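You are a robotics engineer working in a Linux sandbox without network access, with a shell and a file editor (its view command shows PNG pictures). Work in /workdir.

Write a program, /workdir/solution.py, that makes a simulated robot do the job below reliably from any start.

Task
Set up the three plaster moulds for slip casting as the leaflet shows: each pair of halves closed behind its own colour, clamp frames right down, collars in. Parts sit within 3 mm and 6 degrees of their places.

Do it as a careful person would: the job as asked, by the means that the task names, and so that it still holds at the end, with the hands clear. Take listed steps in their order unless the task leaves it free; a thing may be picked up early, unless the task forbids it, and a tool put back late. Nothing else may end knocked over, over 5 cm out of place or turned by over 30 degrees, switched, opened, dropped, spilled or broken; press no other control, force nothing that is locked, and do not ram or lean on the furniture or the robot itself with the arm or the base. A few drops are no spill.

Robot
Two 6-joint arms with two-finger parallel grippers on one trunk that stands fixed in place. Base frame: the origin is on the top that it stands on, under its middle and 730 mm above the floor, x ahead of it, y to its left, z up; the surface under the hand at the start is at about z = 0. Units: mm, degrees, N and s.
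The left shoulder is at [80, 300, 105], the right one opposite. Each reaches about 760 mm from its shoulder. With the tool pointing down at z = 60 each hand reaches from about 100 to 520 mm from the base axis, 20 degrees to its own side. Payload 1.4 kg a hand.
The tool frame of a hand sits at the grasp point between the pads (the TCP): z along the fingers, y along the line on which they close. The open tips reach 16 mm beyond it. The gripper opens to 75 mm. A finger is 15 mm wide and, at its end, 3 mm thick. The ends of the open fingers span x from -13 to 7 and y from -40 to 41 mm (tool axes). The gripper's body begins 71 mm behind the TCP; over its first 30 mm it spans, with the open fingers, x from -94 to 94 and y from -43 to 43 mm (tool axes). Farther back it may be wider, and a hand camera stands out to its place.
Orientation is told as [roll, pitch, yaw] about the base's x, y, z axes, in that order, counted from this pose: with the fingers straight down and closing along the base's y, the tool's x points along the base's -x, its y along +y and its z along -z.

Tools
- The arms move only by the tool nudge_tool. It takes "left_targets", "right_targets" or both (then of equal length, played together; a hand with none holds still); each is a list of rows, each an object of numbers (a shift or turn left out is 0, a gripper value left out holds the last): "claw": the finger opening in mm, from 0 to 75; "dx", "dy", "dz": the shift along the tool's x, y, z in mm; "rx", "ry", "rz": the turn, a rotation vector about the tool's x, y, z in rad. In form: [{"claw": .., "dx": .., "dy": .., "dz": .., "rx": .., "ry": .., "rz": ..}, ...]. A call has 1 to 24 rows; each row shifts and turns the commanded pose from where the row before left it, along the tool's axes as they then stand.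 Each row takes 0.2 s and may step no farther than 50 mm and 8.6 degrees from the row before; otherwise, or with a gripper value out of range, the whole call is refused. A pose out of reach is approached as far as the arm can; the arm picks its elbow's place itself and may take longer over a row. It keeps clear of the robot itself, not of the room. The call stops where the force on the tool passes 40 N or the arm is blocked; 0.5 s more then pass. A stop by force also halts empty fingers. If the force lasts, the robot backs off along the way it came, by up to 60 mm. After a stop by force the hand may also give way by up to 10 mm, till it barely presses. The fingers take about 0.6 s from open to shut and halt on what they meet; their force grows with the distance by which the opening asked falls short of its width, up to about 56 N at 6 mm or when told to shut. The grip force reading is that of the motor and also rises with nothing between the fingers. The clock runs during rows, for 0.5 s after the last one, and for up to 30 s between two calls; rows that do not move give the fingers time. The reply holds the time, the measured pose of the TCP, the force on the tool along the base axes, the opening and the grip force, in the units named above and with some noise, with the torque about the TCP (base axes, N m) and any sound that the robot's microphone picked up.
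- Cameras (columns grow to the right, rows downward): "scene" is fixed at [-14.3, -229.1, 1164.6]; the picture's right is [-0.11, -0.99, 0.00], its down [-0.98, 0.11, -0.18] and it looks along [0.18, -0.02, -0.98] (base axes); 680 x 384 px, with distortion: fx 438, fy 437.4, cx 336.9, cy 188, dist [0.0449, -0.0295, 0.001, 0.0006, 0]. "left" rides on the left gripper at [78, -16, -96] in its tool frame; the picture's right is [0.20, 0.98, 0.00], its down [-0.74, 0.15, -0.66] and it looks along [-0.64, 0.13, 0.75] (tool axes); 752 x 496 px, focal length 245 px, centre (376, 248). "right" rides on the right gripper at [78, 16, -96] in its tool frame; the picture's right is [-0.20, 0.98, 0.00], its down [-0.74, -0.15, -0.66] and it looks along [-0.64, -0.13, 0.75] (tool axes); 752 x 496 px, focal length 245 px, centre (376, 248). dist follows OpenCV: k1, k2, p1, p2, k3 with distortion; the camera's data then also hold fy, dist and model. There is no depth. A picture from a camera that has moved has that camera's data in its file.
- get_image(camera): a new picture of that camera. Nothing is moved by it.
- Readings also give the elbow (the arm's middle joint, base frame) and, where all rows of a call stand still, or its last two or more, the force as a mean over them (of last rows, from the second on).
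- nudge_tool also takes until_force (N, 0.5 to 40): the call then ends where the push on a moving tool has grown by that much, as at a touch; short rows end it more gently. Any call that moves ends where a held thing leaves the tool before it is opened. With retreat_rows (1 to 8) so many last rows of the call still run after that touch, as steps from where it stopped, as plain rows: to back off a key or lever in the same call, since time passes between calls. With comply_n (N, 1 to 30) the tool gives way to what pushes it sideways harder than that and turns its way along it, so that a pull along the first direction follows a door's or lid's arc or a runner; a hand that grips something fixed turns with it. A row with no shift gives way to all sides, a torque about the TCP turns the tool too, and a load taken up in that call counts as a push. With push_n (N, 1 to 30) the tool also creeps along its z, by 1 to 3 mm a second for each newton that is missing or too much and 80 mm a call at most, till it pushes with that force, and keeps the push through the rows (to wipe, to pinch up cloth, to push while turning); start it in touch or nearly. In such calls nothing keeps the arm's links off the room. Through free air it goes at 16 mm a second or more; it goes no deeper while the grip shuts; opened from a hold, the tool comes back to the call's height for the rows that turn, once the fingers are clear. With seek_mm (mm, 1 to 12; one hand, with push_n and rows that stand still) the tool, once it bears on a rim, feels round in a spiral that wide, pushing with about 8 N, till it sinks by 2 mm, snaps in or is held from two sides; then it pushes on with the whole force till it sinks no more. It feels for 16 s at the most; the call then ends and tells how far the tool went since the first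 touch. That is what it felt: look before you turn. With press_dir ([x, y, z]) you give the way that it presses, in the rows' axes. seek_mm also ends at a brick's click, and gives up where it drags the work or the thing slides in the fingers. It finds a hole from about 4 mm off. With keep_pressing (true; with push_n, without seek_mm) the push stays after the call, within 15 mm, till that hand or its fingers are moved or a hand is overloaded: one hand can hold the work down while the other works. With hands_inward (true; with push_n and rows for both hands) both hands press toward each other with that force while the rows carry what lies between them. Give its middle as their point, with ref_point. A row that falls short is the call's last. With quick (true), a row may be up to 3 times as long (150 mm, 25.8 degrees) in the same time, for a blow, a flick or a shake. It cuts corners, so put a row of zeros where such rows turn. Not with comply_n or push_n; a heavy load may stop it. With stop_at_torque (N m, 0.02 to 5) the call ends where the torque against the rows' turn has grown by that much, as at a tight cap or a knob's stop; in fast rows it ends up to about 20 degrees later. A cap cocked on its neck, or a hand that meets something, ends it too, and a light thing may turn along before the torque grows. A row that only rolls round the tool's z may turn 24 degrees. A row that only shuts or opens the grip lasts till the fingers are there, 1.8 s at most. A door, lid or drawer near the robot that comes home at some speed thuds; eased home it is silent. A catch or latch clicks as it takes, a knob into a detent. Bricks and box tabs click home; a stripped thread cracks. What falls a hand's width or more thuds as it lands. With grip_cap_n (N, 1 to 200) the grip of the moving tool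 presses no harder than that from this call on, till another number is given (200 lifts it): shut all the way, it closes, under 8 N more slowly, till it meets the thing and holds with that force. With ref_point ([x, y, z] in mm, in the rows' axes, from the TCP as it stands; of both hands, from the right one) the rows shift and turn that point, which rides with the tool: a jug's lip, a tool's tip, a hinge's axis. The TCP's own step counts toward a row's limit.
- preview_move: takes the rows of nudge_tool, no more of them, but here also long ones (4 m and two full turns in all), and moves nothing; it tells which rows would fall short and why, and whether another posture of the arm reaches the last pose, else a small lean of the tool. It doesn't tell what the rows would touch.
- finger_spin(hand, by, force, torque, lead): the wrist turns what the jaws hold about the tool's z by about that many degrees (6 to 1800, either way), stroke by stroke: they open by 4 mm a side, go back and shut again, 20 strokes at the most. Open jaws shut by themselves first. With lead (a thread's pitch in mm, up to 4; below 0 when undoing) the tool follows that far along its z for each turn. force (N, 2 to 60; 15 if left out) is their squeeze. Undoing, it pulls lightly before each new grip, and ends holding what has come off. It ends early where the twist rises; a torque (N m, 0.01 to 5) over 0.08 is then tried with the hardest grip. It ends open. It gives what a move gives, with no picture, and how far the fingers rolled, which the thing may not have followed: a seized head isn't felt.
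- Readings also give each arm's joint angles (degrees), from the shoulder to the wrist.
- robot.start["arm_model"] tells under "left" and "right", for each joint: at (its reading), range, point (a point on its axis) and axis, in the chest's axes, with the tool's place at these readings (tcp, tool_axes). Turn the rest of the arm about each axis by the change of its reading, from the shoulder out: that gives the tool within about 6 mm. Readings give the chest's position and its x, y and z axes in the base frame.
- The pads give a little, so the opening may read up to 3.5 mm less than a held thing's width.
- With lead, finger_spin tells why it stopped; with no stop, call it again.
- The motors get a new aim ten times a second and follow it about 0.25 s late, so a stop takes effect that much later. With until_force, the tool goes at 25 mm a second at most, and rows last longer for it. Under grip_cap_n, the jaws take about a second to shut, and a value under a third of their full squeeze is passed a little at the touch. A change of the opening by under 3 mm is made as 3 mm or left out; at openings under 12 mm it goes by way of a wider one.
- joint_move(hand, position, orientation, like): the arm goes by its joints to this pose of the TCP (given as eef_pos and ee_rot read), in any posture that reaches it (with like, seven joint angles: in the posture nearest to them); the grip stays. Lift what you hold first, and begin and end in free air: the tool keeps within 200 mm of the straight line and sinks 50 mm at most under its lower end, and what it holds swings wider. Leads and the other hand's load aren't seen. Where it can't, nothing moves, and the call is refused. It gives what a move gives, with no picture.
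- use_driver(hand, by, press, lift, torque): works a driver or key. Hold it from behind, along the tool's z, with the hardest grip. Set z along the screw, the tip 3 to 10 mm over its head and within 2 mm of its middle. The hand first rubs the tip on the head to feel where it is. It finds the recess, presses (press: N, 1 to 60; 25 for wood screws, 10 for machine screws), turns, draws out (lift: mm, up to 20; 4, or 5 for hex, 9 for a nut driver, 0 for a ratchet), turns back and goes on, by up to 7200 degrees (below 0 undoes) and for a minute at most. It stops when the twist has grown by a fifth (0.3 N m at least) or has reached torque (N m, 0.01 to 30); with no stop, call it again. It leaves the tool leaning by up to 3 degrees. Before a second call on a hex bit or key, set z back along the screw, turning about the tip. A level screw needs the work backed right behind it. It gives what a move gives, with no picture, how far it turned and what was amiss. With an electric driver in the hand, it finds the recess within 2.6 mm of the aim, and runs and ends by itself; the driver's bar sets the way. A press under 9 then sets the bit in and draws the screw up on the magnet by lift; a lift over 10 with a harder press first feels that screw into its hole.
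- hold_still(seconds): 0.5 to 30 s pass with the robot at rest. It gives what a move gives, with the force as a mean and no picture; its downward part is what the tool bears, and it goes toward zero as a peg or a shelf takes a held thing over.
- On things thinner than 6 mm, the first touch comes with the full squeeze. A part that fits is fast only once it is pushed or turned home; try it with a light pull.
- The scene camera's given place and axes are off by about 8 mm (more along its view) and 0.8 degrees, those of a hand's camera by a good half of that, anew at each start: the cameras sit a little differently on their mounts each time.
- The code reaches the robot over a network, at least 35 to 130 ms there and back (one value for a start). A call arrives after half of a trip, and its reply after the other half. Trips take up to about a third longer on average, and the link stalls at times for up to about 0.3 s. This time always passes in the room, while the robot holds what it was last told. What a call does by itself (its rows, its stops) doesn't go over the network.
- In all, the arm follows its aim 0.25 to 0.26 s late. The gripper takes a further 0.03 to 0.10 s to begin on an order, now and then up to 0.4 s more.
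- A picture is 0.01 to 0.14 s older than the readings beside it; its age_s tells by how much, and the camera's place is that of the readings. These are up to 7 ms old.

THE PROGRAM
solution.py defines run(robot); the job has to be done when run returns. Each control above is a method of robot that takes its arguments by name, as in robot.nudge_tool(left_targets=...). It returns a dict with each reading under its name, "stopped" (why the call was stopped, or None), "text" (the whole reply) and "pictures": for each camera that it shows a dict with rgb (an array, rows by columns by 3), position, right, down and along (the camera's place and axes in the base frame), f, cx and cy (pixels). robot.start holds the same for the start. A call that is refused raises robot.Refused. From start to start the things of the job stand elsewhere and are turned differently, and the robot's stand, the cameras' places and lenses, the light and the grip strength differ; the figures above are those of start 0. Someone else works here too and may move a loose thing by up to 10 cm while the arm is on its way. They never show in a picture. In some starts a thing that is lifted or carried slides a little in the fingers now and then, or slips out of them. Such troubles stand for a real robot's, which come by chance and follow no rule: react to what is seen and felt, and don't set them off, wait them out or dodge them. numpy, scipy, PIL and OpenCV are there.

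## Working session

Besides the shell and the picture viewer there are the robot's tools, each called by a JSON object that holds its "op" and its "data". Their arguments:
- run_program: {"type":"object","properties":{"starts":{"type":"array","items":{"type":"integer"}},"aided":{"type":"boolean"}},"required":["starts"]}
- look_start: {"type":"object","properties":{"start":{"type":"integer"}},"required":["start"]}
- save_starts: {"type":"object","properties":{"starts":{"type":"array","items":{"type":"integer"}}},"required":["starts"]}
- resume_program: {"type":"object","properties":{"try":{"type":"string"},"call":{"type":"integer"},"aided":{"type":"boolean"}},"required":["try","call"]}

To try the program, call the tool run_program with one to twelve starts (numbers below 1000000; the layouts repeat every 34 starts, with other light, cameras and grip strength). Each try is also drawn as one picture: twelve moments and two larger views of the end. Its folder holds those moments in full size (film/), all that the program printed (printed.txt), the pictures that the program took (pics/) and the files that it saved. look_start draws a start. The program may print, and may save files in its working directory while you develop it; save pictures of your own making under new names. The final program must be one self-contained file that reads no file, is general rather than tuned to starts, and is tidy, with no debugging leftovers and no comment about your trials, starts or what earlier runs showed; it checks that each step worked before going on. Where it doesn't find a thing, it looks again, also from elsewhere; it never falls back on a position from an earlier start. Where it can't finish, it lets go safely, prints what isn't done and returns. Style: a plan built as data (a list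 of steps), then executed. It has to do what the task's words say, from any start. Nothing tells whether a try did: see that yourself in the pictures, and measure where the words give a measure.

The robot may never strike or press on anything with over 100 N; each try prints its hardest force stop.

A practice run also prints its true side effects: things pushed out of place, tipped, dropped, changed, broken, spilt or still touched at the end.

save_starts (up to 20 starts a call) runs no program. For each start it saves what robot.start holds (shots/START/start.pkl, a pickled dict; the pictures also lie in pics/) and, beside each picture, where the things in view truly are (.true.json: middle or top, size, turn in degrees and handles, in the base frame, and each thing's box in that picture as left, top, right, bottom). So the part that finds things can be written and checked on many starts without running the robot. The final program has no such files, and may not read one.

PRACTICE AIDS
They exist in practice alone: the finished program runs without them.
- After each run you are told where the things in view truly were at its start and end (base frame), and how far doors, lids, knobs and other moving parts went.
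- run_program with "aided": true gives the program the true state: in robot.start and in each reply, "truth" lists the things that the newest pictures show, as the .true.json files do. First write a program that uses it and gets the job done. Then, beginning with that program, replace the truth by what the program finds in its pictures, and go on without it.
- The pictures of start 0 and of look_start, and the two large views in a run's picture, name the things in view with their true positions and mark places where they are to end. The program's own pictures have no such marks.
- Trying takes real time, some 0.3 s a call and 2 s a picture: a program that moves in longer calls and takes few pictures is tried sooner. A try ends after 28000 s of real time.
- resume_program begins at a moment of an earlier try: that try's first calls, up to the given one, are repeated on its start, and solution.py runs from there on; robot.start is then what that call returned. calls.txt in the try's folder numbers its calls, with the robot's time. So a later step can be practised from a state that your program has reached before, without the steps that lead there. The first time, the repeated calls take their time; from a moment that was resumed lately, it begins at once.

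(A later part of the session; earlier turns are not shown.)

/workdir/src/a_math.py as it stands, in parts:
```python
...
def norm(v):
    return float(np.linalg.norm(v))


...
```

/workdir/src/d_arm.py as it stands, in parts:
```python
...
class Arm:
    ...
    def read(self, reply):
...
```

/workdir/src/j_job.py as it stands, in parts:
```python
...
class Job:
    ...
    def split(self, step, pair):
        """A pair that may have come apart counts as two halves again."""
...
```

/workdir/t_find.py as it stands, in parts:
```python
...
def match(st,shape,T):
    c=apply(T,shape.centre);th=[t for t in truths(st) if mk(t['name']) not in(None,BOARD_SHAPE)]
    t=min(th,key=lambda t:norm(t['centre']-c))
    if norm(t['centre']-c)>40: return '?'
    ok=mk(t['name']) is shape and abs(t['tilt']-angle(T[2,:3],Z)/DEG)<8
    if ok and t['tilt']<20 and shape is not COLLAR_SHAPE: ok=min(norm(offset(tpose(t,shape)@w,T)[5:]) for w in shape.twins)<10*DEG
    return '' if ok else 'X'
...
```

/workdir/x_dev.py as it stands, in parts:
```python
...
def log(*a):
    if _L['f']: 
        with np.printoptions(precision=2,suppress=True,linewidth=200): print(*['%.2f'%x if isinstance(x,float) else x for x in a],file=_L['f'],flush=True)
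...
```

```bash
cd /workdir && cat src/g_plan.py
```

```text
# ---------------------------------------------------------------- grips, obstacles and routes

BITE = np.array([0, 0, 10.0])     # the point between the fingertips that a grip is aimed by (tool axes)


def surface(solids, spacing):
    """Points that cover the surfaces of convex solids."""
    points = []
    for corners in solids:
        for a, b, c in corners[ConvexHull(corners).simplices]:
            count = math.ceil(2 * max(norm(a - b), norm(a - c), norm(b - c)) / spacing)
            i, j = np.triu_indices(count + 1)
            points.append(a + np.outer(i / count, b - a) + np.outer(1 - j / count, c - a))
    points = np.vstack([*solids, *points])
    firsts = np.unique(np.round(points / spacing), axis=0, return_index=True)[1]
    return np.unique(np.vstack([*solids, points[firsts]]), axis=0)


@functools.cache
def hand_points(opening):
    """Points on the fingers, the gripper's body, its motor and its camera (tool axes)."""
    solids = gripper_solids(opening)
    body = [box((-88, 11), (-48, 48), (-106, -68)), box((8, 93), (-30, 30), (-125, -81)),
            drum([(36, -215), (36, -106)], 8) - 45 * X]
    return np.vstack([surface(solids[0:10:5], 5), surface(solids[1:5] + solids[6:10], 13), surface(body, 20)])


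@functools.cache
def shape_points(shape):
    return surface(shape.corners, 9)


FETCH = 2.0                       # the cost of a grip that will do to fetch a thing, but not to fit it


@dataclass(eq=False)
class Grip:
    pose: np.ndarray          # the tool in the thing's axes
    width: float
    cost: float

    @property
    def opening(self):
        return self.width + 15


def grip_at(point, lean, flip, width, cost=0.0, across=Y, up=Z):
    """The fingers close across one of the thing's axes; the hand comes from another and leans about the first."""
    turn = np.column_stack([np.cross(across, up), across, up]) @ turns(1, lean * DEG) @ TOOL_DOWN
    turn = turn @ turns(2, flip * math.pi)
    return Grip(pose(np.asarray(point, float) - turn @ BITE, turn), width, cost)


def half_grips(height):
    found, step = [], height - SHOULDER
    for lean, flip in itertools.product(range(-180, 180, 10), (0, 1)):
        if abs(lean) <= 50:
            found += [grip_at((x, 0, step - 8), lean, flip, 56, cost) for x, cost in ((-14, 0), (-19, 0.2))]
        if abs(lean) >= 40:
            found.append(grip_at((-14 + 3 * np.sign(lean), 0, step - 9), lean, flip, 56, 0.1))
        if abs(lean) in (0, 30, 50, 60, 90, 120, 140):
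            cost = 0.6 if 50 <= abs(lean) <= 60 else FETCH
            found.append(grip_at((-12.5 + np.sign(lean), 0, height - 10), lean, flip, 50, cost))
    for side, flip, lean in itertools.product((-1, 1), (0, 1), range(-40, 41, 20)):
        found.append(grip_at((-12.5, 17 * side, height - 11), lean, flip, 25, FETCH, -X))
        found += [grip_at((x, 19 * side, height / 2), lean, flip, height, FETCH, Z, up)
                  for x, up in ((-11, X), (-15, -X)) if height < 60]
    return found + [grip_at((-14, 22 * side, step - 9), lean * side, side < 0, 30, FETCH, -X)
                    for side in (-1, 1) for lean in (42, 46, 50, 70, 90)]


@functools.cache
def grips(shape):
    top, leans = shape.outline[:, 2].max(), range(-40, 41, 10)
    if shape in PAIR_SHAPES.values():
        return [grip_at((0, 0, top - 10), lean, flip, 50, across=-X) for lean in leans for flip in (0, 1)]
    if shape in HALF_SHAPES.values():
        return half_grips(top)
    width, heights, middle, offsets = {FOOT_SHAPE: (56, (15, 18), 7, (-17, 17)),
                                       FRAME_SHAPE: (58, (9.5, 13), 8, (-17, 17)),
                                       COLLAR_SHAPE: (42, (17, 20), 14, ())}[shape]
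    found = [grip_at((0, 0, height + abs(lean) / 12), lean, 0, width, cost)
             for lean in leans for height, cost in zip(heights, (0, 0.8))]
    found += [grip_at((x, 0, heights[0] + abs(lean) / 12 - 2), lean, 0, width, FETCH)
              for lean in range(-60, 61, 15) for x in offsets]
    steep = [side * lean for side in (-1, 1) for lean in (45, 50, 70, 90, 110, 130, 135, 140, 160)] + [180]
    return found + [grip_at((0, 0, heights[0] if abs(lean) < 60 else middle), lean, 0, width, 0.5) for lean in steep]


def overhang(grip, shape, below):
    """How far the fingers stand out over a half's parting face, below some height."""
    points = apply(grip.pose, hand_points(grip.width))
    return points[points[:, 2] < below, 0].max(initial=-99)


def raster(solids, step, heights):
    """Raises a height map to the tops of convex solids."""
    for corners in solids:
        planes = ConvexHull(corners).equations
        low = np.maximum((corners.min(0)[:2] - CORNER) // step, 0).astype(int)
        high = np.minimum((corners.max(0)[:2] - CORNER) // step + 2, heights.shape).astype(int)
        if (high > low).all():
            cells = CORNER + step * (low + np.moveaxis(np.indices(high - low), 0, -1))
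            slope = np.where(np.abs(planes[:, 2]) < 1e-4, 1e-4, planes[:, 2])
            levels = -(cells @ planes[:, :2].T + planes[:, 3] - 0.5) / slope
            top, bottom = levels[..., slope > 0].min(-1), levels[..., slope < 0].max(-1)
            patch = heights[low[0]:high[0], low[1]:high[1]]
            np.maximum(patch, np.where(top >= bottom, top, 0), out=patch)
    return heights


class Terrain:
    """Height maps of what the hand has to keep clear of, each with a wider margin than the one before."""
    STEP, MARGINS, COSTS = 2.0, (0, 2, 6, 12), (np.inf, 9.0, 3.0, 0.6, 0.0)

    def __init__(self, sight, without=(), resting_arm=None):
        def heights(solids):
            return raster(solids, self.STEP, np.zeros(EXTENT * int(CELL / self.STEP), np.float32))

        def placed(things):
            return [apply(thing.pose, corners) for thing in things for corners in thing.shape.corners]

        things = [thing for thing in sight.world.things if thing not in without and not thing.absent]
        floors = [thing for thing in things if thing.shape in (BOARD_SHAPE, BED_SHAPE)]
        self.floor = heights(placed(floors) + [base_solids(arm.linkage)[1] for arm in sight.world.arms])
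        self.parts = heights(placed(set(things) - set(floors) - {sight.leaflet}))
        fixed = placed([sight.leaflet]) + TRUNK + [base_solids(arm.linkage)[0] for arm in sight.world.arms]
        if resting_arm:
            fixed += robot_solids(resting_arm.linkage, resting_arm.q)
            fixed.append(apply(sight.world.tool(resting_arm), box((-95, 95), (-65, 65), (-130, 16))))
        fixed = grown(heights(fixed), 4)
        cloth = cv2.resize(sight.cloth, self.floor.shape[::-1], interpolation=cv2.INTER_NEAREST)
        self.maps = []
        for margin in self.MARGINS:
            solid = np.maximum(grown(np.maximum(self.parts, fixed), margin // 2), grown(cloth, min(6, 2 * margin - 12)))
            self.maps.append(np.maximum(grown(self.floor, 1) + 0.5 + margin / 8, solid + margin * (solid > 0)))
        self.wide = grown(self.maps[1], 18)

    def at(self, heights, points):
        cells = np.clip((points[..., :2] - CORNER) / self.STEP + 0.5, 0, np.array(heights.shape) - 1).astype(int)
        return heights[cells[..., 0], cells[..., 1]]

    def cost(self, tools, points):
        """For each pose of the tool, the cost of how near the points (tool axes) come to anything."""
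        there = points @ tools[:, :3, :3].transpose(0, 2, 1) + tools[:, None, :3, 3]
        return np.take(self.COSTS, sum((there[..., 2] > self.at(heights, there)).all(1) for heights in self.maps))

    def spares_arm(self, linkage, postures):
        """Whether the forearm stays clear in each posture."""
        points = linkage.chain(postures)[0]
        there = np.linspace(points[:, 1], points[:, 2], 7, axis=1)
        return (there[..., 2] - 38 > self.at(self.wide, there)).all(1)


def grown(heights, cells):
    return cv2.dilate(heights, disc(cells)) if cells >= 0 else cv2.erode(heights, disc(-cells))


def upward(tools):
    """The way that comes nearest to straight up and still runs along the pads."""
    closing = tools[..., :3, 1]
    return unit(Z - closing * closing[..., 2:])


def raised(tools, by):
    higher = tools.copy()
    higher[..., :3, 3] += upward(tools) * by
    return higher


def reading(world, arm, tools):
    """About the postures in which the arm truly takes these poses."""
    offsets, _, stand = world.errors[arm.hand][:3]
    return arm.linkage.solve(pose(arm.linkage.base) @ inv(stepped(pose(arm.linkage.base), stand)) @ tools) - offsets


def headroom(world, arm, postures, points):
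    """In each posture, how far the points (tool axes) are read to stay from the trunk and from the arms' stands."""
    tools = arm.linkage.tool(postures)
    there, gaps = points @ tools[:, :3, :3].transpose(0, 2, 1) + tools[:, None, :3, 3], []
    for base, plate in [(0 * X, 0), *((other.linkage.base, 80) for other in world.arms)]:
        x, y, z = np.moveaxis(there - base, -1, 0)
        gaps.append(np.sqrt(x ** 2 + y ** 2 + np.maximum(0, z - 122) ** 2) - 18)
        gaps.append(np.sqrt(x ** 2 + np.maximum(0, np.abs(y) - plate) ** 2 + np.maximum(0, z - 24) ** 2))
    return np.min(gaps, (0, 2))


def shunning(arm, tools):
    """The cost of poses like those that did not work out."""
    return sum(2.5 * (((tools[:, :3, :3] * tool[:3, :3]).sum((1, 2)) > 1 + 2 * math.cos(13 * DEG))
                      & (np.linalg.norm(tools[:, :3, 3] - tool[:3, 3], axis=1) < 15)) for tool in arm.shunned)


def reach_cost(world, arm, tools, rise):
    """How awkward it is for an arm to take these poses and to rise from them; half of the rise is a must."""
    low, high = reading(world, arm, tools), reading(world, arm, raised(tools, rise))
    room, spare = arm.linkage.room(low) / DEG, arm.linkage.room(high) / DEG + 2
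    with np.errstate(invalid="ignore"):
        cost = (1 + tools[..., 2, 2]) * 5 + np.maximum(0, 12 - np.minimum(room, spare)) / 6 + np.maximum(0, 4 - spare)
        return np.where((room > 4) & (room + spare > 8), cost + np.maximum(0, 2.2 - low[..., 2] / (20 * DEG)), np.inf)


@dataclass
class Move:
    """One pick and the placement that follows it."""
    arm: Arm
    grip: Grip
    twin: np.ndarray          # which of the thing's like sides the grip is counted from
    goal: np.ndarray          # where the thing ends, counted from that side
    final: bool
    cost: float


@dataclass
class Holds:
    """The ways to hold a thing at a place."""
    place: np.ndarray
    costs: np.ndarray         # by arm, side and grip
    vetted: set = field(default_factory=set)


class Router:
    """Finds the cheapest chain of grips that takes a thing to a goal, setting it down on the way if need be.

    A daring one lets the hand come very near to other things, and sets a thing down as aslant as it lies.
    """
    RELAY = 4.0

    def __init__(self, sight, thing, risk, daring=False):
        self.sight, self.world, self.thing, self.shape = sight, sight.world, thing, thing.shape
        self.risk, self.daring = risk, daring
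        self.terrain, self.grips = Terrain(sight, thing.members), grips(thing.shape)
        self.twins = thing.shape.twins[::2 if len(thing.shape.twins) > 4 else 1]
        self.sides = self.twins[:, None] @ np.array([grip.pose for grip in self.grips])
        self.rise = 30 + self.shape.radius / 2
        points = apply(thing.pose, shape_points(thing.shape))
        sunk = np.clip((self.terrain.at(self.terrain.floor, points) - points[:, 2]).max() - 0.5, 0, 8)
        self.first = Holds(thing.pose, self.costs(shifted(thing.pose, sunk * Z), self.terrain))
        self.stops = None

    def reach(self, places, open_=True):
        """Costs by place, arm, side and grip, as far as the arms' reach goes."""
        tools = places[:, None, None] @ self.sides
        own = np.array([grip.cost for grip in self.grips])
        costs = np.full((len(places), 2) + self.sides.shape[:2], np.inf)
        for i, arm in enumerate(self.world.arms):
            near = (tools[..., 2, 2] < -0.45) & (np.linalg.norm(tools[..., :3, 3] - arm.linkage.base, axis=-1) < 640)
            costs[:, i][near & open_] = reach_cost(self.world, arm, tools[near & open_], self.rise)
        return costs + own / 2

    def costs(self, place, terrain, least=15):
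        """Costs by arm, side and grip of holding the thing at a place, with some headroom at least."""
        costs = self.reach(place[None])[0]
        for g in np.flatnonzero(np.isfinite(costs).any((0, 1))):
            tools, points = place @ self.sides[:, g], hand_points(self.grips[g].opening)
            nearness = np.maximum(terrain.cost(tools, points), terrain.cost(raised(tools, 25), points))
            costs[:, :, g] += np.where(nearness <= terrain.COSTS[2 - self.daring], nearness, np.inf)
        for own, arm in zip(costs, self.world.arms):
            open_ = np.isfinite(own)
            tools = place @ self.sides[open_]
            postures = reading(self.world, arm, tools)
            gaps = headroom(self.world, arm, postures, hand_points(70)[::3])
            own[open_] += np.where(terrain.spares_arm(arm.linkage, postures) & (gaps > least),
                                   np.maximum(0, 70 - gaps) / 8 + shunning(arm, tools), np.inf)
        return costs

    def lay_out_stops(self):
        """Poses in which the thing could be set down on free, level ground: as it lies now, or more upright."""
        terrain, shape = self.terrain, self.shape
        spots = np.column_stack([GRID[::7, ::7].reshape(-1, 2), np.zeros(GRID[::7, ::7].size // 2)])
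        depth = on_board(self.sight.board.pose, spots)
        spots[:, 2] = BOARD * (depth > 0)
        taken = grown(np.maximum(terrain.floor, terrain.maps[1] - 2), int(shape.radius / 2) + 6)
        spots = spots[(terrain.at(taken, spots) < spots[:, 2] + 1.5) & (np.abs(depth) > shape.radius) & (depth > -130)
                      & (spots[:, 0] > 90) & (np.hypot(spots[:, 0], spots[:, 1]) > 170)
                      & np.all([np.linalg.norm(spots - arm.linkage.base, axis=1) > 160 for arm in self.world.arms], 0)]
        now, stops, table = shape.up(self.thing.pose), [], []
        ups = [up for up in shape.ups + shape.tumbles
               if up[2] > now[2] + 0.1 or (self.twins[:, :3, :3] @ up @ now).max() > 0.96]
        for up in ups + [self.thing.pose[2, :3]] * self.daring:
            for yaw in range(0, 360 // len(self.twins) if abs(up[2]) > 0.99 else 360, 20):
                place = resting(shape, up, yaw * DEG)
                lowest = [[(hand_points(grip.width) @ tool[2, :3]).min() + tool[2, 3] for grip, tool in zip(self.grips, side)]
                          for side in place @ self.sides]
                stops.append(np.array([shifted(place, spot) for spot in spots]).reshape(-1, 4, 4))
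                table.append(self.reach(stops[-1], np.array(lowest) > 0.8).min(2).reshape(-1, 2 * len(self.grips)))
        self.stops, self.table, self.checked = np.vstack(stops), np.vstack(table), {}
        self.detours = np.linalg.norm(self.stops[:, :2, 3] - self.thing.pose[:2, 3], axis=1) / 1000

    def vet(self, holds, hold):
        """Adds the risk of meeting the robot's own body to a hold's cost, once; tells whether there is any."""
        i, g = divmod(hold, len(self.grips))
        index = i, holds.costs[i, :, g].argmin(), g
        if index in holds.vetted:
            return False
        holds.vetted.add(index)
        risk = self.risk(self.world.arms[i], holds.place @ self.sides[index[1:]], self.grips[g].opening)
        holds.costs[index] += risk
        return risk > 0

    def cheapest(self, last):
        """The cheapest chain of holds and stops, and its cost."""
        start, end = self.first.costs.min(1).ravel(), last.costs.min(1).ravel()
        if (start + end).min() <= start.min() + end.min() + self.RELAY:
            return [int((start + end).argmin())], (start + end).min()
        if self.stops is None:
            self.lay_out_stops()
        return self.search(start, end)

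    def route(self, last):
        """The first move of the cheapest chain that ends with one of these holds; None if there is none."""
        while True:
            chain, cost = self.cheapest(last)
            if not np.isfinite(cost):
                return None
            if not (self.vet(self.first, chain[0]) or self.vet(last, chain[-1])):
                break
        i, g = divmod(chain[0], len(self.grips))
        end = last if len(chain) == 1 else self.checked[chain[1]]
        return Move(self.world.arms[i], self.grips[g], self.twins[self.first.costs[i, :, g].argmin()],
                    end.place @ self.twins[end.costs[i, :, g].argmin()], len(chain) == 1, float(cost))

    def stop(self, index):
        return Holds(self.stops[index], self.costs(self.stops[index], self.terrain, 65))

    def refuge(self, move, away=0):
        """The nearest good place, so far away at least, to set the thing down from a move's grip; or None."""
        self.lay_out_stops()
        i, g = self.world.arms.index(move.arm), self.grips.index(move.grip)
        estimates, best = self.table[:, i * len(self.grips) + g] + 3 * self.detours, (np.inf, None)
        estimates[self.detours < away / 1000] = np.inf
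        for stop in np.argsort(estimates)[:40]:
            if estimates[stop] >= best[0]:
                break
            costs = self.stop(stop).costs[i, :, g] + 3 * self.detours[stop]
            if costs.min() < best[0]:
                best = costs.min(), self.stops[stop] @ self.twins[costs.argmin()]
        return best[1]

    def removal(self):
        """A move that takes the thing out of the way; None if there is none."""
        move = self.route(self.first)
        place = move and self.refuge(move, 70)
        return None if place is None else replace(move, goal=place, final=False)

    def search(self, start, end):
        """The cheapest chain of grips and stops; a stop is checked for obstacles once a chain passes it."""
        while True:
            holds, rests = [start], []
            for _ in range(4 if len(self.stops) else 0):
                rests.append((holds[-1] + self.table).min(1) + self.detours + self.RELAY)
                holds.append((rests[-1][:, None] + self.table).min(0))
            totals = np.array(holds) + end
            count, grip = np.unravel_index(totals.argmin(), totals.shape)
            chain = [int(grip)]
            for level in reversed(range(count)):
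                stop = int((rests[level] + self.table[:, chain[0]]).argmin())
                chain = [int((holds[level] + self.table[stop]).argmin()), stop] + chain
            fresh = set(chain[1::2]) - set(self.checked)
            if not fresh or not np.isfinite(totals.min()):
                return chain, totals.min()
            for stop in fresh:
                self.checked[stop] = self.stop(stop)
                self.table[stop] = self.checked[stop].costs.min(1).ravel()


def aloft(linkage, q, height, inward=1.0):
    """A posture like q, but with the hand at least so high; it leans outward as far as that needs."""
    tool, swing = linkage.tool(q), turns(2, q[0])
    place = tool[:3, 3] + Z * max(0, height - tool[2, 3])
    out = (place - linkage.base) @ swing[:, 0]
    tries = [pose(place - swing[:, 0] * (out - min(out, max(170, out * inward)) + nearer),
                  rot(-swing[:, 1] * lean * DEG) @ tool[:3, :3])
             for nearer in (0, 40, 80, 130) for lean in (0, 5, 10, 15, 20, 25, 30, 40, 55, 70)]
    postures = linkage.solve(np.array(tries))
    return postures[np.argmax(linkage.room(postures) > 3 * DEG)]


def transits(world, terrain, arm, goal, points, lowest=0):
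    """Paths to the goal posture that are safe for the points (tool axes); the low and clear ones come first."""
    linkage, error = arm.linkage, inv(arm.linkage.tool(arm.link)) @ world.tool(arm)
    ways, tight = itertools.product((1.0, 0.6), (0, 70, 95, 120, 145, 170, 200, 230, 270)), []
    for inward, height in sorted(ways, key=lambda way: way[1] < lowest):
        path = [aloft(linkage, q, height, inward) for q in (arm.link, goal) if height] + [goal]
        if inward < 1:
            path = [aloft(linkage, arm.link, height), *path[:-1], aloft(linkage, goal, height), goal]
        knots = [arm.link, *path]
        postures = np.vstack([np.linspace(a, b, 2 + int(np.abs(b - a).max() / (3 * DEG))) for a, b in zip(knots, knots[1:])])
        if all(linkage.room(q) > 0 for q in path) and terrain.spares_arm(linkage, postures).all():
            tools = linkage.tool(postures) @ error
            ends = np.minimum(*(np.linalg.norm(tools[:, :3, 3] - tools[i, :3, 3], axis=1) for i in (0, -1)))
            tools[:, 2, 3] -= np.clip(ends / 4 - 2, -2, 12)
            costs = terrain.cost(tools, points)
            cost = np.where(ends < 25, np.minimum(costs, 0.1 * np.isfinite(costs) + 2 * np.isinf(costs)), costs).max()
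            if cost <= 0.1:
                yield path
            elif np.isfinite(cost):
                tight.append((cost, path))
    yield from (path for _, path in sorted(tight, key=lambda option: option[0]))


def lookout(linkage, swing, out, height, lean, roll):
    """A posture high over the table; swing and roll count toward the arm's own side."""
    side = np.sign(linkage.base[1])
    turn = turns(2, side * swing * DEG)
    q = linkage.solve(pose(linkage.base + turn @ (out, 0, height), turn @ turns(1, -lean * DEG) @ TOOL_DOWN))
    return np.r_[q[:5], side * roll * DEG]


def viewpoints(world, terrain, spot, count, arms):
    """Arms and postures from which a hand camera sees a spot well, each from another side."""
    options = []
    for arm in arms:
        family = np.array([lookout(arm.linkage, swing, out, *level, roll) for swing, out, level, roll in itertools.product(
            range(-105, 106, 15), (170, 230, 290, 350, 410), ((200, 14), (160, 8), (160, 25)), range(-110, 111, 55))])
        family = family[arm.linkage.room(family) > 3 * DEG]
        tools = arm.linkage.tool(family + world.errors[arm.hand][0])
        rays = spot - (tools @ arm.mount)[:, :3, 3]
        own = (rays[:, None] @ tools[:, :3, :3])[:, 0]
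        good = (np.abs(np.arctan2(-own[:, 0], own[:, 2]) - 21 * DEG) < 9 * DEG) & (np.abs(own[:, 1]) < 0.4 * own[:, 2])
        if good.any():
            good[good] = (terrain.cost(tools[good] - 15 * np.outer(np.eye(4)[2], np.eye(4)[3]), hand_points(75)) == 0) \
                & terrain.spares_arm(arm.linkage, family[good])
        options += [(arm, q, ray) for q, ray in zip(family[good], rays[good])]
    chosen = []
    while options and len(chosen) < count:
        options.sort(key=lambda o: norm(o[2]) - 250 * min([angle(o[2], c[2]) for c in chosen] + [0.7]))
        chosen.append(options.pop(0))
    return [(arm, q) for arm, q, _ in chosen]
```

```bash
cd /workdir && grep -v "== risk" runs/021_start176/log.txt | awk '/DO foot of the red/{f=1} f{print}' | cut -c1-330 | head -120
```

```text
== DO foot of the red mould left True 7.00 [ 43. 145.  12.] 30 56
travel left [array([247., 492., 204.]), array([ 26., 139., 120.]), array([ 26., 139.,  91.])]
  drive l 24 t208.9 F [0 0 1] w71.0 behind [ 0.7  0.3  1.1 -1.  -1.1  0.5] h [-1  1  1 -1 -1 -1] 
look 68 foot:90 bed:88 board:74 foot:89
confirm 0.90 1.37
steer [2.7 -2.6 -41.5 0.5 0.9 0.1] [  2.24   1.71   8.26 -11.1    0.61   2.58] 
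  drive l 8 t211.3 F [-1  0  1] w71.0 behind [ 0.1  0.7  0.8 -0.5  0.6  0.3] h [ 1  1  1 -1  1  1] 
look 69 foot:92 bed:89 board:72
confirm 0.93 1.27
aligned [0.2 0.8 -0.9 0.5 0.1 0.1]
steer [0.2 0.8 -18.5 0.5 0.1 0.1] [ 0.22  1.61  3.36 -4.69  0.25  0.24] 
  drive l 5 t213.2 F [0 0 2] w70.9 behind [0.2 0.7 0.8 0.  0.8 0.7] h [ 1  1  1 -1  1  1] 
look 70 foot:92 bed:90 board:62
confirm 0.92 1.13
steer [0.7 3.8 -1.9 1.1 -0.2 -0.3] [0.   0.86 0.   0.54 0.27 0.31] 
  drive l 5 t215.1 F [-1 -1  2] w70.7 behind [-0.1  0.7  0.8  1.1  0.8  0.7] h [1 1 1 1 1 1] 
look 71 foot:89 bed:90 board:65
steer [0.2 3.4 -0.2 0.5 -0.1 -0.5] [0.   0.   0.   0.64 0.34 0.55] 
  drive l 4 t216.6 F [-1  0  2] w70.7 behind [-0.   0.6  0.7  1.4  1.   1. ] h [1 1 1 1 1 1] 
look 72 foot:90 bed:91 board:64
steer [0.3 3.5 -0.1 0.5 -0.1 -0.5] [0.   0.   0.   0.67 0.35 0.53] 
  drive l 4 t217.6 F [-1  0  2] w70.7 behind [-0.   0.5  0.7  1.4  1.   1. ] h [0 0 0 0 0 0] left hand out of reach, approached as far as the arm can: row 1 (row 1: the arm would meet the robot's body; short by 3.0 mm and 1.0 degrees)
== TROUBLE the left arm was stopped: out of reach
  drive l 7 t219.6 F [-1 -1 -2] w71.0 behind [-0.1 -1.1 -1.3 -0.5  0.  -0.2] h [ 1 -1 -1  1  0  1] 
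travel left [array([ 29., 142., 120.]), array([251., 491., 205.]), array([251., 491., 205.])]
  drive l 24 t225.9 F [-1 -1 -1] w75.0 behind [ 0.7  0.9 -0.7 -1.   1.2  0.9] h [ 1  1 -1 -1  1  1] 
== DO foot of the red mould left True 2.30 [ 41. 144.  12.] 0 56
travel left [array([250., 489., 205.]), array([ 32., 134., 120.]), array([ 32., 134.,  92.])]
  drive l 36 t235.0 F [ 0 -1  1] w71.0 behind [-0.4 -0.1  0.6 -1.  -0.  -0. ] h [-1 -1  1 -1  1  1] 
look 73 foot:90 bed:93
confirm 0.90 1.32
steer [1.1 -3.3 -39.0 -0.9 -0.9 0.3] [ -0.59   1.59   8.22 -10.3   -1.21  -0.9 ] 
  drive l 6 t237.0 F [ 1 -1  1] w71.0 behind [-0.2 -0.2  0.8 -0.6 -0.3 -0.7] h [-1  1  1 -1 -1 -1] 
look 74 foot:90 bed:97
confirm 0.90 1.27
aligned [-1.6 1.0 1.4 -0.5 0.5 0.2]
steer [-1.6 1.0 -21.8 -0.5 0.5 0.2] [-0.36  0.86  4.57 -6.07  0.29 -0.54] 
  drive l 6 t239.1 F [ 0 -2  1] w70.9 behind [ 0.3  0.5  1.4 -0.2  0.8 -0.2] h [-1  1  1 -1  1 -1] 
look 75 foot:89 bed:94
confirm 0.90 1.18
steer [2.1 5.5 -4.1 1.1 -0.0 0.2] [ 0.    1.77  0.    0.72  0.07 -0.31] 
  drive l 5 t240.3 F [-1 -2  2] w70.9 behind [ 0.1  2.2  0.8  1.4  0.7 -0.8] h [0 0 0 0 0 0] left hand out of reach, approached as far as the arm can: row 2 (row 2: the arm would meet the robot's body; short by 8.0 mm and 3.0 degrees)
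== TROUBLE the left arm was stopped: out of reach
  drive l 7 t242.3 F [ 0  0 -1] w71.0 behind [-0.3 -0.8 -1.8 -0.4 -0.4 -0. ] h [ 0 -1 -1  1  0  0] 
travel left [array([ 31., 138., 120.]), array([251., 491., 205.]), array([251., 491., 205.])]
  drive l 35 t251.9 F [-1 -2 -2] w75.0 behind [-0.4  0.8 -0.9  0.3  0.3 -0.6] h [ 1  1 -1  1 -1 -1] 
== DO foot of the red mould left True 6.90 [ 42. 144.  12.] 30 56
travel left [array([246., 494., 205.]), array([ 42., 130., 120.]), array([ 42., 130.,  92.])]
  drive l 37 t260.9 F [ 1 -1  0] w71.0 behind [-0.1 -0.1 -0.  -0.4  0.1  0.7] h [-1 -1  1 -1  1  1] 
look 76 foot:83
confirm 0.84 1.25
steer [3.1 -1.4 -38.0 -0.1 -0.3 0.3] [ 0.62  2.08  7.46 -9.5  -0.31  0.32] 
  drive l 6 t263.1 F [0 0 1] w71.0 behind [ 0.5  0.3  1.  -0.8 -0.8  0.7] h [ 1  1  1 -1 -1  1] 
look 77 foot:85
confirm 0.85 1.16
aligned [1.2 0.1 -0.5 -0.2 -0.4 0.2]
steer [1.2 0.0 -18.2 -0.2 -0.4 0.2] [-0.    1.17  3.49 -5.01 -0.31 -0.27] 
  drive l 5 t264.8 F [-1 -2  2] w70.9 behind [-0.   0.6  0.9 -0.4 -1.   0.5] h [ 1  1  1 -1 -1  1] 
look 78 foot:79
confirm 0.80 0.98
steer [-0.4 3.0 -2.3 0.9 -0.3 -0.2] [ 0.    1.11  0.    0.42 -0.1   0.39] 
  drive l 5 t266.1 F [ 1 -1  2] w70.9 behind [-0.1  1.6  0.6  1.4 -0.7  1. ] h [0 0 0 0 0 0] left hand out of reach, approached as far as the arm can: row 2 (row 2: the arm would meet the robot's body; short by 5.0 mm and 2.0 degrees)
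== TROUBLE the left arm was stopped: out of reach
  drive l 7 t268.0 F [-1  0 -2] w71.0 behind [ 0.1 -1.  -1.1 -0.1  0.1  0.1] h [ 1 -1 -1  1 -1  1] 
travel left [array([ 45., 134., 120.]), array([251., 491., 205.]), array([251., 491., 205.])]
  drive l 34 t277.4 F [-2 -1 -2] w75.0 behind [ 0.3  1.  -0.9 -0.4 -0.1 -0.3] h [ 1  1 -1 -1 -1 -1] 
preview right hand would fall short: row 20, 21, 22, 23, 24 (row 20: the arm would meet the robot's body; short by 4.0 mm and 0.0 degrees; no clear posture reaches the last pose from here)
== DO foot of the red mould left True 7.40 [ 42. 145.  12.] 20 56
travel left [array([250., 492., 205.]), array([ 27., 139., 120.]), array([ 27., 139.,  87.])]
  drive l 36 t286.2 F [0 0 1] w71.0 behind [-0.1  0.4  0.1 -0.3 -0.9  0.6] h [-1  1  1 -1 -1  1] 
look 79 foot:95 bed:92
confirm 0.95 1.12
steer [-1.1 -2.6 -34.9 -0.5 0.4 -0.6] [ 0.01  2.49  6.29 -9.58 -0.12  0.65] 
  drive l 5 t288.0 F [-1  0  1] w71.0 behind [ 0.   0.5  0.8 -0.5 -0.5  0.5] h [-1  1  1 -1 -1  1] 
look 80 foot:96 bed:90
confirm 0.97 1.11
aligned [-0.3 0.6 -0.6 0.2 0.3 0.3]
steer [-0.3 0.6 -19.2 0.2 0.3 0.3] [ 0.14  2.11  3.03 -5.16  0.34 -0.09] 
  drive l 6 t290.0 F [ 0 -1  2] w70.9 behind [ 0.4  0.4  1.3 -0.4  1.   0.3] h [ 1  1  1 -1  1  1] 
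look 81 foot:98 bed:88
confirm 0.99 1.13
steer [1.9 3.8 -2.8 0.6 -0.1 0.6] [ 0.    1.45  0.    0.39  0.26 -0.87] 
  drive l 5 t291.3 F [ 0 -2  4] w70.7 behind [ 0.1  1.7  0.9  1.   0.9 -1.3] h [0 0 0 0 0 0] left hand out of reach, approached as far as the arm can: row 2 (row 2: the arm would meet the robot's body; short by 4.0 mm and 1.0 degrees)
== TROUBLE the left arm was stopped: out of reach
  drive l 7 t293.3 F [ 0  0 -1] w71.0 behind [-0.5 -1.6 -1.5 -0.1 -0.4 -0.2] h [ 0 -1 -1  1  0  0] 
travel left [array([ 30., 142., 120.]), array([251., 491., 205.]), array([251., 491., 205.])]
  drive l 35 t303.0 F [ 0 -1 -2] w75.0 behind [-0.6  0.8 -1.   0.5  1.5 -0.5] h [ 1  1 -1  1  1 -1] 
preview right hand would fall short: row 20, 21, 22, 23, 24 (row 20: the arm would meet the robot's body; short by 8.0 mm and 0.0 degrees; no clear posture reaches the last pose from here)
preview right hand would fall short: row 10, 11, 12, 13, 14, 15, 16, 17, 18, 19, 20, 21, 22, 23, 24 (row 10: the arm would meet the robot's body; short by 39.0 mm and 0.0 degrees; no clear posture reaches the last pose from here)
== DO foot of the red mould left False 7.60 [ 41. 145.  13.] 0 56
travel left [array([246., 495., 205.]), array([ 12., 137., 120.]), array([ 12., 137.,  92.])]
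  drive l 36 t312.0 F [ 0 -2  1] w71.0 behind [-0.3 -0.2  0.3 -1.1 -0.5  1.3] h [-1 -1  1 -1  1  1] 
look 82 foot:91 bed:98
confirm 0.92 1.36
steer [1.6 -7.9 -36.8 -1.4 -1.0 -0.9] [  0.02   2.05   7.43 -10.18  -1.51   0.96] 
  drive l 6 t314.1 F [-6  1 28] w71.0 behind [-0.4  1.5  4.1 -7.1 -1.5  1.3] h [-1  1  1 -1 -1  1] 
look 83 foot:90 bed:96
confirm 0.91 1.34
steer [-0.5 -8.4 -19.2 -2.0 0.1 -0.6] [ 0.2   0.89  3.9  -6.52 -0.89  0.8 ] 
  drive l 4 t315.7 F [-8  1 28] w71.0 behind [ 0.5  1.4  4.6 -7.3 -1.7  1.4] h [ 1  1  1 -1 -1  1] 
look 84 foot:88 bed:96
steer [-0.6 -8.5 -19.2 -1.9 -0.0 -0.6] [ 0.13  1.04  3.84 -6.54 -0.94  0.71] 
  drive l 4 t317.2 F [-8  0 28] w71.0 behind [ 0.4  1.7  4.6 -7.2 -1.7  1.3] h [ 1  1  1 -1 -1  1] 
look 85 foot:90 bed:96
steer [-0.7 -8.5 -19.3 -1.8 -0.1 -0.6] [ 0.09  1.16  3.8  -6.52 -0.95  0.69] 
  drive l 4 t318.8 F [-7  2 28] w71.0 behind [ 0.3  1.6  4.6 -7.1 -1.8  1.2] h [ 1  1  1 -1 -1  1] 
look 86 foot:88 bed:97
aligned [-0.8 -8.5 -19.3 -1.8 -0.1 -0.6]
== TROUBLE the fingers can't be brought over the foot
  drive l 8 t321.2 F [-1  0 -1] w71.0 behind [ 0.  -0.3 -0.8  0.5 -0.3  0.4] h [ 1 -1 -1  1 -1  1] 
travel left [array([ 20., 143., 120.]), array([251., 491., 205.]), array([251., 491., 205.])]
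  drive l 34 t330.4 F [-2 -1 -3] w75.0 behind [ 0.1  0.9 -1.3  0.5 -0.  -0.3] h [ 1  1 -1  1 -1 -1] 
preview left hand would fall short: row 24 (row 24: the arm would meet the robot's body; short by 6.0 mm and 0.0 degrees; no clear posture reaches the last pose from here; it does with the tool turned by [11.0, 9.0, -5.0] degrees about the base axes)
preview right hand would fall short: row 20, 21, 22, 23, 24 (row 20: the arm would meet the robot's body; short by 6.0 mm and 0.0 degrees; no clear posture reaches the last pose from here)
== DO foot of the red mould left False 7.80 [ 43. 145.  12.] 15 56
travel left [array([248., 491., 203.]), array([ 12., 141., 145.]), array([ 12., 141.,  87.])]
  drive l 37 t339.6 F [0 0 0] w71.0 behind [-0.3 -0.1  1.2 -0.7 -0.9  0.4] h [-1  1  1 -1 -1  1] 
look 87 foot:93 bed:91
confirm 0.93 1.13
steer [-1.0 -0.2 -36.2 -0.5 0.9 -0.2] [ 0.05  1.55  7.04 -9.64  0.34  0.28] 
```

```bash
cd /workdir && grep -v "== risk" runs/021_start176/log.txt | awk '/DO foot of the red/{f=1} f{print}' | cut -c1-230 | sed -n 120,175p; grep "==" runs/021_start176/log.txt | grep -v risk | cut -c1-150 | sed -n 1,40p; python vw.py 021_start176 71,75,84 full 3
```

```text
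steer [-1.0 -0.2 -36.2 -0.5 0.9 -0.2] [ 0.05  1.55  7.04 -9.64  0.34  0.28] 
  drive l 6 t341.7 F [-1  0  2] w71.0 behind [-0.   0.2  1.  -0.7  0.4  0.6] h [-1  1  1 -1  1  1] 
look 88 foot:97 bed:95
confirm 0.98 1.15
aligned [1.0 -0.1 0.4 -0.3 -0.0 0.2]
steer [1.0 -0.1 -23.3 -0.3 -0.0 0.2] [ 0.08  2.12  4.13 -6.45 -0.21 -0.12] 
  drive l 6 t343.7 F [-1 -1  2] w71.0 behind [ 0.1  0.9  0.6 -0.1 -0.1  0.2] h [-1  1  1 -1 -1  1] 
look 89 foot:98
confirm 0.98 1.14
steer [0.7 2.5 -1.4 0.6 0.0 0.8] [ 0.    0.6   0.    0.24  0.28 -0.81] 
  drive l 5 t345.5 F [-1 -2  3] w70.7 behind [ 0.2  0.9  0.7  0.8  0.7 -1.1] h [-1  1  1  1  1 -1] 
look 90 foot:97
steer [0.5 2.2 -0.9 0.4 0.2 0.7] [ 0.    0.    0.    0.35  0.38 -0.61] 
  drive l 4 t347.0 F [ 0 -1  3] w70.7 behind [ 0.1  0.6  0.7  1.1  0.9 -1.1] h [-1  1  1  1  1 -1] 
look 91 foot:97 bed:95
steer [0.3 2.1 -0.8 0.5 0.1 0.5] [ 0.    0.    0.    0.34  0.42 -0.43] 
  drive l 4 t348.6 F [ 0 -3  3] w70.7 behind [ 0.2  0.5  0.7  1.1  1.1 -1. ] h [-1  1  1  1  1 -1] 
look 92 foot:97 bed:96
aligned [0.1 2.2 -0.9 0.5 0.2 0.4]
  drive l 5 t351.1 F [-1  0  2] w55.5 behind [ 0.   0.3  0.4  0.1 -0.2  0.2] h [-1  1  1  1  1 -1] 
closed 55.50 [0.4 0.0 -0.8 -0.6 0.2 0.2]
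  drive l 7 t353.1 F [ 0  0 -2] w55.5 behind [ 0.  -0.7 -1.  -0.1 -0.4  0.4] h [-1 -1 -1  1  1 -1] 
load 0.84 [0.4 0.5 -0.7 -0.2 -0.0 0.3]
look 93 bed:89
travel left [array([ 12., 148.,  70.]), array([138., 131.,  70.]), array([138., 131.,  47.])]
  drive l 30 t360.8 F [0 0 1] w55.5 behind [-0.6  0.8 -0.4 -0.4  1.3 -0.4] h [ 1  1  1 -1  1 -1] 
== SLID [1.8 -0.0 -2.0 -0.0 4.5 0.4]
load 0.86 [1.8 -0.0 -2.0 -0.0 4.5 0.4]
look 94 bed:83 board:77 foot:76 foot:78
steer [2.4 -5.0 -12.7 -0.6 -4.2 -0.4] [-2.66 -1.58  2.58 -4.79 -2.15 -2.72] 
  drive l 5 t362.6 F [ 3 -2 -1] w55.5 behind [-0.7 -0.8  1.1 -0.9  0.  -0.3] h [-1 -1  1 -1 -1 -1] 
load 0.91 [0.0 -0.0 -0.0 0.0 0.1 0.0]
look 95 bed:85 board:59 foot:73 foot:84
aligned [-2.7 -1.5 0.3 -0.5 0.2 -1.0]
steer [0.0 0.0 -9.2 -0.5 0.2 -1.0] [ 0.    3.29  0.   -1.48  0.26  1.12] 
  drive l 7 t364.8 F [0 2 5] w55.5 behind [-0.4  1.7  0.5 -1.2 -0.1  0.2] h [-1  1  1 -1  1  1] 
load 0.89 [-0.0 -0.0 0.0 0.0 -0.0 0.0]
look 96 bed:83 board:59 foot:73 foot:84
  drive l 2 t366.0 F [0 0 1] w55.5 behind [-0.   0.1  0.1 -0.3 -0.   0. ] h [0 0 0 0 0 0] 
  drive l 4 t367.6 F [-1  0  0] w71.5 behind [-0.1  0.1  0.1 -0.3 -0.   0. ] h [0 0 0 0 0 0] 
  drive l 7 t369.5 F [ 0  0 -2] w71.5 behind [-0.3 -0.6 -0.5  0.2 -0.  -0.1] h [ 0 -1 -1  1  0  0] 
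look 97 foot:96 bed:88 board:71 foot:77 foot:81
confirm 0.97 1.13
travel left [array([137., 134., 120.]), array([251., 491., 205.]), array([251., 491., 205.])]
  drive l 18 t374.9 F [-1 -2 -2] w75.0 behind [-0.4  0.5 -0.4 -0.  -0.7 -0. ] h [ 1  1 -1  1 -1  1] 
== DO foot of the red mould left True 0.10 [115. 143.  12.] 0 56
travel left [array([247., 493., 205.]), array([116., 134., 120.]), array([116., 134.,  92.])]
  drive l 20 t380.0 F [1 0 1] w71.0 behind [-0.2  0.5  1.1 -1.2  0.  -0.8] h [-1  1  1 -1  1 -1] 
look 98 foot:93 bed:93 board:78 foot:80 red:50
confirm 0.94 1.42
steer [2.9 -1.2 -40.4 -0.3 -0.9 0.2] [ -0.04   1.65   8.07 -10.44  -0.56  -0.22] 
  drive l 8 t382.5 F [1 0 2] w71.0 behind [-0.1  0.6  0.9 -0.8 -0.2 -0.6] h [-1  1  1 -1 -1 -1] 
look 99 foot:92 bed:90 board:72 foot:85 foot:88
confirm 0.93 1.41
aligned [-0.7 0.2 -0.2 -0.1 0.2 -0.0]
steer [-0.7 0.2 -23.3 -0.1 0.2 -0.0] [-0.06  1.85  4.35 -6.18  0.18 -0.04] 
== SCENE missing []
== DO foot of the blue mould right True 0.00 [ 208. -220.   20.] 0 56
== RESULT foot of the blue mould [-0.3 -0.7 -0.5 -0.1 0.3 -0.2] []
== DO foot of the green mould left True 1.00 [245. 409.  18.] 10 56
== RESULT foot of the green mould [0.7 -0.2 -0.7 0.4 -0.1 -0.0] []
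== DO foot of the red mould left True 7.00 [ 43. 145.  12.] 30 56
== TROUBLE the left arm was stopped: out of reach
== DO foot of the red mould left True 2.30 [ 41. 144.  12.] 0 56
== TROUBLE the left arm was stopped: out of reach
== DO foot of the red mould left True 6.90 [ 42. 144.  12.] 30 56
== TROUBLE the left arm was stopped: out of reach
== DO foot of the red mould left True 7.40 [ 42. 145.  12.] 20 56
== TROUBLE the left arm was stopped: out of reach
== DO foot of the red mould left False 7.60 [ 41. 145.  13.] 0 56
== TROUBLE the fingers can't be brought over the foot
== DO foot of the red mould left False 7.80 [ 43. 145.  12.] 15 56
== SLID [1.8 -0.0 -2.0 -0.0 4.5 0.4]
== DO foot of the red mould left True 0.10 [115. 143.  12.] 0 56
== RESULT foot of the red mould [-0.9 -0.0 -0.4 0.0 -0.1 -0.2] []
== DO left half of the green mould right True 0.30 [ 351. -296.   38.] 10 56
== RESULT left half of the green mould [-1.4 0.4 0.0 0.2 1.2 -0.4] []
== DO left half of the blue mould right True 0.30 [ 352. -448.   35.] 10 56
== SLID [-1.2 -0.1 0.7 0.0 -2.3 0.0]
== RESULT left half of the blue mould [-0.6 0.5 1.1 0.5 0.3 -0.5] []
== DO left half of the red mould left True 1.00 [344. 234.  32.] 0 56
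== RESULT left half of the red mould [-1.7 0.1 0.9 0.4 0.1 0.0] []
== DO right half of the blue mould left True 0.40 [345. 349.  45.] 10 56
== RESULT right half of the blue mould [-0.6 0.2 0.5 0.3 -0.1 -2.6] ['[-3.1 0.3 0.1 0.1 0.3 -2.3]']
== DO right half of the green mould left False 4.50 [345. 291.  39.] 0 56
== DO right half of the green mould right True 0.30 [256. 115.  38.] 10 56
== SLID [-2.1 -0.1 -1.4 -0.0 -0.3 -0.1]
== SLID [3.1 -0.1 1.2 0.2 3.0 0.0]
== RESULT right half of the green mould [1.1 -0.9 1.2 0.0 0.2 -0.6] ['[-0.4 0.4 -0.4 0.2 1.1 -0.5]']
== DO right half of the red mould right False 12.00 [ 198. -427.   15.] 100 56
== DO right half of the red mould right False 7.60 [ 143. -448.   14.] 50 56
== DO right half of the red mould right True 0.60 [ 116. -506.   23.] 0 56
== RESULT right half of the red mould [1.1 0.4 0.8 0.3 -0.4 -0.2] ['[-1.4 0.5 0.6 0.1 0.2 -0.2]']
== DO closed pair of the blue mould right True 0.30 [264. -35.  73.] 10 50
== RESULT closed pair of the blue mould [0.1 -0.7 -0.2 -0.5 0.1 -0.2] []
== DO closed pair of the green mould right True 0.30 [363. -79.  67.] 10 50
```

View /workdir/v/a.png

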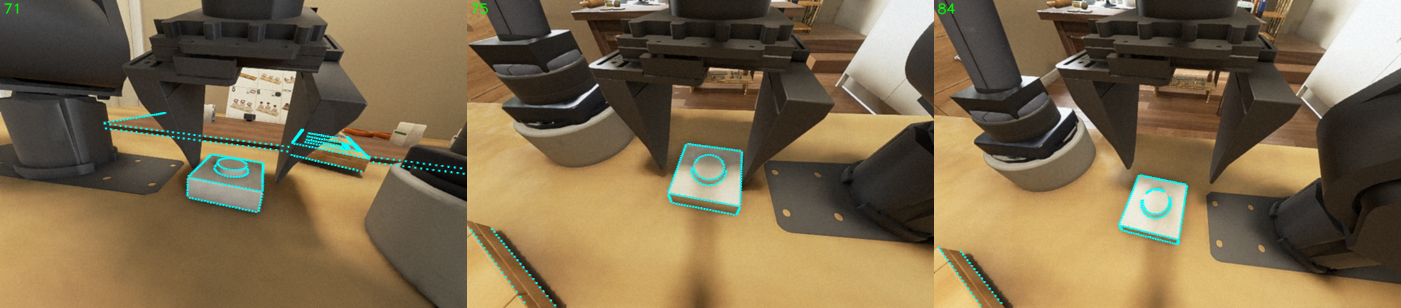

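```bash
cd /workdir && python - <<'EOF'
import re,glob,numpy as np
rows=[]
for f in sorted(glob.glob('runs/02[01]*/log.txt')):
    L=open(f).read().splitlines();last=''
    for i,l in enumerate(L):
        if l.startswith('== DO'): last=l[:45]
        m=re.match(r'  drive (\w) (\d+) t([\d.]+) F \[([^\]]*)\]',l)
        if m:
            F=np.array(m[4].split(),float);rows.append(np.linalg.norm(F))
            if np.linalg.norm(F)>10: print(f[5:-8],m[3],F,last,'|',L[i-1][:50],'|',[x[:20] for x in L[max(0,i-4):i-1] if x[:4] in('sink','cent','land','dip ')])
print(len(rows),np.percentile(rows,[50,90,99,99.9]))
EOF
```

```text
020_start137 573.8 [ 1.  1. 13.] == DO right half of the green mould right Fal | steer [-0.2 -0.6 -8.4 0.4 0.1 -0.6] [ 0.    2.36   | []
020_start137 1289.0 [-1.  2. 10.] == DO collar of the green mould left True 0.6 | steer [-0.7 -1.0 -4.3 0.6 -0.9 0.0] [ 0.    1.31   | ['sinking 0 [-0.9 -1.0']
020_start141 553.5 [ 1.  4. 12.] == DO right half of the green mould right Fal | steer [2.2 -0.3 -6.4 -0.1 -0.7 0.3] [ 0.    1.96   | []
020_start149 1035.7 [-2.  0. 12.] == DO collar of the green mould left True 1.2 | dip 9.50 | []
020_start149 1039.7 [-2.  1. 14.] == DO collar of the green mould left True 1.2 | steer [0.2 -0.8 -7.0 0.2 0.5 0.2] [ 0.    2.74  0. | ['sinking 2 [0.2 -0.8 ']
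020_start149 1051.5 [ 1.  1. 11.] == DO collar of the green mould left True 1.2 | steer [-1.5 0.2 -4.1 0.4 0.4 0.1] [ 0.    1.67  0. | ['sinking 0 [-1.5 0.1 ']
020_start154 184.8 [-1.  2. 12.] == DO foot of the green mould left False 9.30 | steer [-0.1 -0.2 -8.7 0.3 0.1 0.6] [ 0.    2.1   0 | []
020_start163 901.4 [-2.  1. 11.] == DO collar of the green mould left True 0.5 | steer [-0.4 0.2 -3.8 0.4 0.4 0.4] [ 0.    1.33  0. | ['sinking 0 [-0.4 0.2 ']
020_start164 101.5 [ 0.  2. 12.] == DO foot of the green mould left True 4.10  | steer [4.5 -4.2 -4.5 -0.4 -1.7 0.1] [ 0.    1.55   | []
020_start164 105.3 [ 1.  3. 12.] == DO foot of the green mould left True 4.10  | steer [4.5 -3.8 -4.9 -0.1 -2.2 0.0] [-1.41  0.16   | []
020_start164 109.3 [ 0.  1. 19.] == DO foot of the green mould left True 4.10  | dip 14.10 | []
020_start164 111.5 [-1. -2. 14.] == DO foot of the green mould left True 4.10  | steer [3.2 0.1 -5.1 -2.4 -0.7 0.2] [ 1.6  -2.18  2 | ['sinking 1 [3.6 -0.5 ']
020_start164 113.5 [-3.  2. 18.] == DO foot of the green mould left True 4.10  | steer [3.1 -0.4 -7.0 -0.4 -0.3 0.1] [ 0.77  0.37   | ['sinking 2 [3.4 -0.9 ']
020_start164 115.3 [ 2.  1. 11.] == DO foot of the green mould left True 4.10  | steer [2.8 -2.4 -2.3 -1.9 -1.9 0.0] [-0.4  -2.16   | ['sinking 3 [3.3 -0.9 ']
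020_start164 117.1 [ 0.  4. 18.] == DO foot of the green mould left True 4.10  | steer [3.1 -2.3 -2.9 -0.8 -1.3 0.1] [ 0.    0.92   | []
020_start164 118.9 [ 0.  2. 17.] == DO foot of the green mould left True 4.10  | steer [3.6 -3.3 0.0 -2.1 -1.9 0.0] [ 0.    0.    0 | []
020_start164 120.7 [ 1.  0. 14.] == DO foot of the green mould left True 4.10  | steer [3.7 -3.3 0.0 -2.4 -2.0 -0.0] [ 0.   -0.47   | []
020_start164 122.4 [ 0.  1. 17.] == DO foot of the green mould left True 4.10  | steer [3.0 -2.2 -2.3 -1.6 -1.5 -0.0] [ 0.    0.54  | []
020_start164 124.2 [ 1.  0. 23.] == DO foot of the green mould left True 4.10  | dip 11.20 | []
020_start164 126.0 [ 0.  1. 14.] == DO foot of the green mould left True 4.10  | steer [0.7 -1.4 -5.0 -3.7 1.3 0.0] [ 3.15 -1.66  2 | ['sinking 1 [0.7 -1.3 ']
020_start164 128.0 [ 0.  1. 22.] == DO foot of the green mould left True 4.10  | steer [0.7 -0.6 -7.0 -0.2 0.3 -0.5] [ 0.    2.92   | ['sinking 2 [0.7 -0.6 ']
020_start164 129.8 [ 1. -1. 10.] == DO foot of the green mould left True 4.10  | steer [0.1 -0.3 -3.0 -1.6 -0.7 -0.6] [ 0.15 -1.42  | ['sinking 0 [0.2 -0.5 ']
020_start164 131.8 [-1.  2. 18.] == DO foot of the green mould left True 4.10  | steer [0.3 -0.1 -5.0 -0.2 0.1 -0.7] [ 0.    2.13   | ['sinking 1 [0.3 -0.2 ']
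020_start164 133.8 [ 1.  2. 16.] == DO foot of the green mould left True 4.10  | steer [0.0 -0.3 -7.0 -1.0 -0.0 -0.7] [ 0.37  0.02  | ['sinking 2 [-0.0 -0.2']
020_start164 135.6 [ 1.  1. 11.] == DO foot of the green mould left True 4.10  | steer [3.8 -1.0 4.2 -2.5 -1.1 -0.6] [ 0.   -2.4    | ['sinking 3 [0.1 0.1 -']
020_start164 148.5 [ 3. -1. 10.] == DO foot of the green mould left True 4.10  | steer [-1.7 1.9 -7.0 -0.8 -0.8 -0.3] [-0.38 -1.19  | ['sinking 2 [-1.8 1.9 ']
020_start164 165.1 [ 2.  2. 12.] == DO foot of the green mould left True 4.10  | steer [2.0 -2.1 -5.0 -0.5 -0.3 0.0] [ 0.    1.86   | ['sinking 1 [2.0 -2.2 ']
020_start164 167.0 [ 1. -1. 11.] == DO foot of the green mould left True 4.10  | steer [2.2 -2.0 -7.0 -1.2 -0.8 -0.1] [ 0.22 -0.23  | ['sinking 2 [2.1 -2.0 ']
020_start164 275.2 [ 0.  0. 15.] == DO foot of the blue mould left False 9.30  | steer [-1.9 -1.7 -11.0 -1.2 0.2 -0.1] [ 0.    2.77 | []
021_start170 762.7 [ 1. -2. 10.] == DO frame of the blue mould right True 3.50 | steer [1.1 -0.0 -0.1 1.6 -0.3 -0.0] [ 0.    0.     | ['centring 3.00 [1.1 -']
021_start170 765.0 [ 0. -1. 10.] == DO frame of the blue mould right True 3.50 | steer [1.0 -0.1 -0.1 1.6 -0.2 -0.0] [ 0.    0.     | ['centring 4.50 [1.0 -']
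021_start176 314.1 [-6.  1. 28.] == DO foot of the red mould left False 7.60 [ | steer [1.6 -7.9 -36.8 -1.4 -1.0 -0.9] [  0.02   2. | []
021_start176 315.7 [-8.  1. 28.] == DO foot of the red mould left False 7.60 [ | steer [-0.5 -8.4 -19.2 -2.0 0.1 -0.6] [ 0.2   0.89 | []
021_start176 317.2 [-8.  0. 28.] == DO foot of the red mould left False 7.60 [ | steer [-0.6 -8.5 -19.2 -1.9 -0.0 -0.6] [ 0.13  1.0 | []
021_start176 318.8 [-7.  2. 28.] == DO foot of the red mould left False 7.60 [ | steer [-0.7 -8.5 -19.3 -1.8 -0.1 -0.6] [ 0.09  1.1 | []
021_start176 757.4 [ 1.  6. 16.] == DO right half of the red mould right False | steer [1.6 -1.8 -7.2 -0.1 -0.7 0.0] [ 0.    2.68   | []
021_start188 243.7 [-2. -1. 11.] == DO foot of the blue mould left True 0.00 [ | steer [-0.9 0.3 -7.0 -1.8 0.2 0.1] [ 1.31 -0.01  1 | ['sinking 2 [-0.9 0.3 ']
021_start188 299.3 [-2. -3. 11.] == DO foot of the green mould left False 9.20 | steer [-0.2 0.1 -11.0 0.8 0.3 0.2] [ 0.    2.48  0 | []
021_start190 182.5 [ 0. -2. 12.] == DO foot of the green mould left False 9.60 | steer [0.0 0.0 -10.4 -0.2 -0.6 -1.3] [-0.8   0.87  | []
021_start190 184.8 [ 2. -4. 16.] == DO foot of the green mould left False 9.60 | steer [-3.7 -0.3 -14.7 -1.1 0.5 0.3] [-0.12  1.41  | []
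9295 [ 2.23606798  4.24264069  7.14142843 17.83814952]
```

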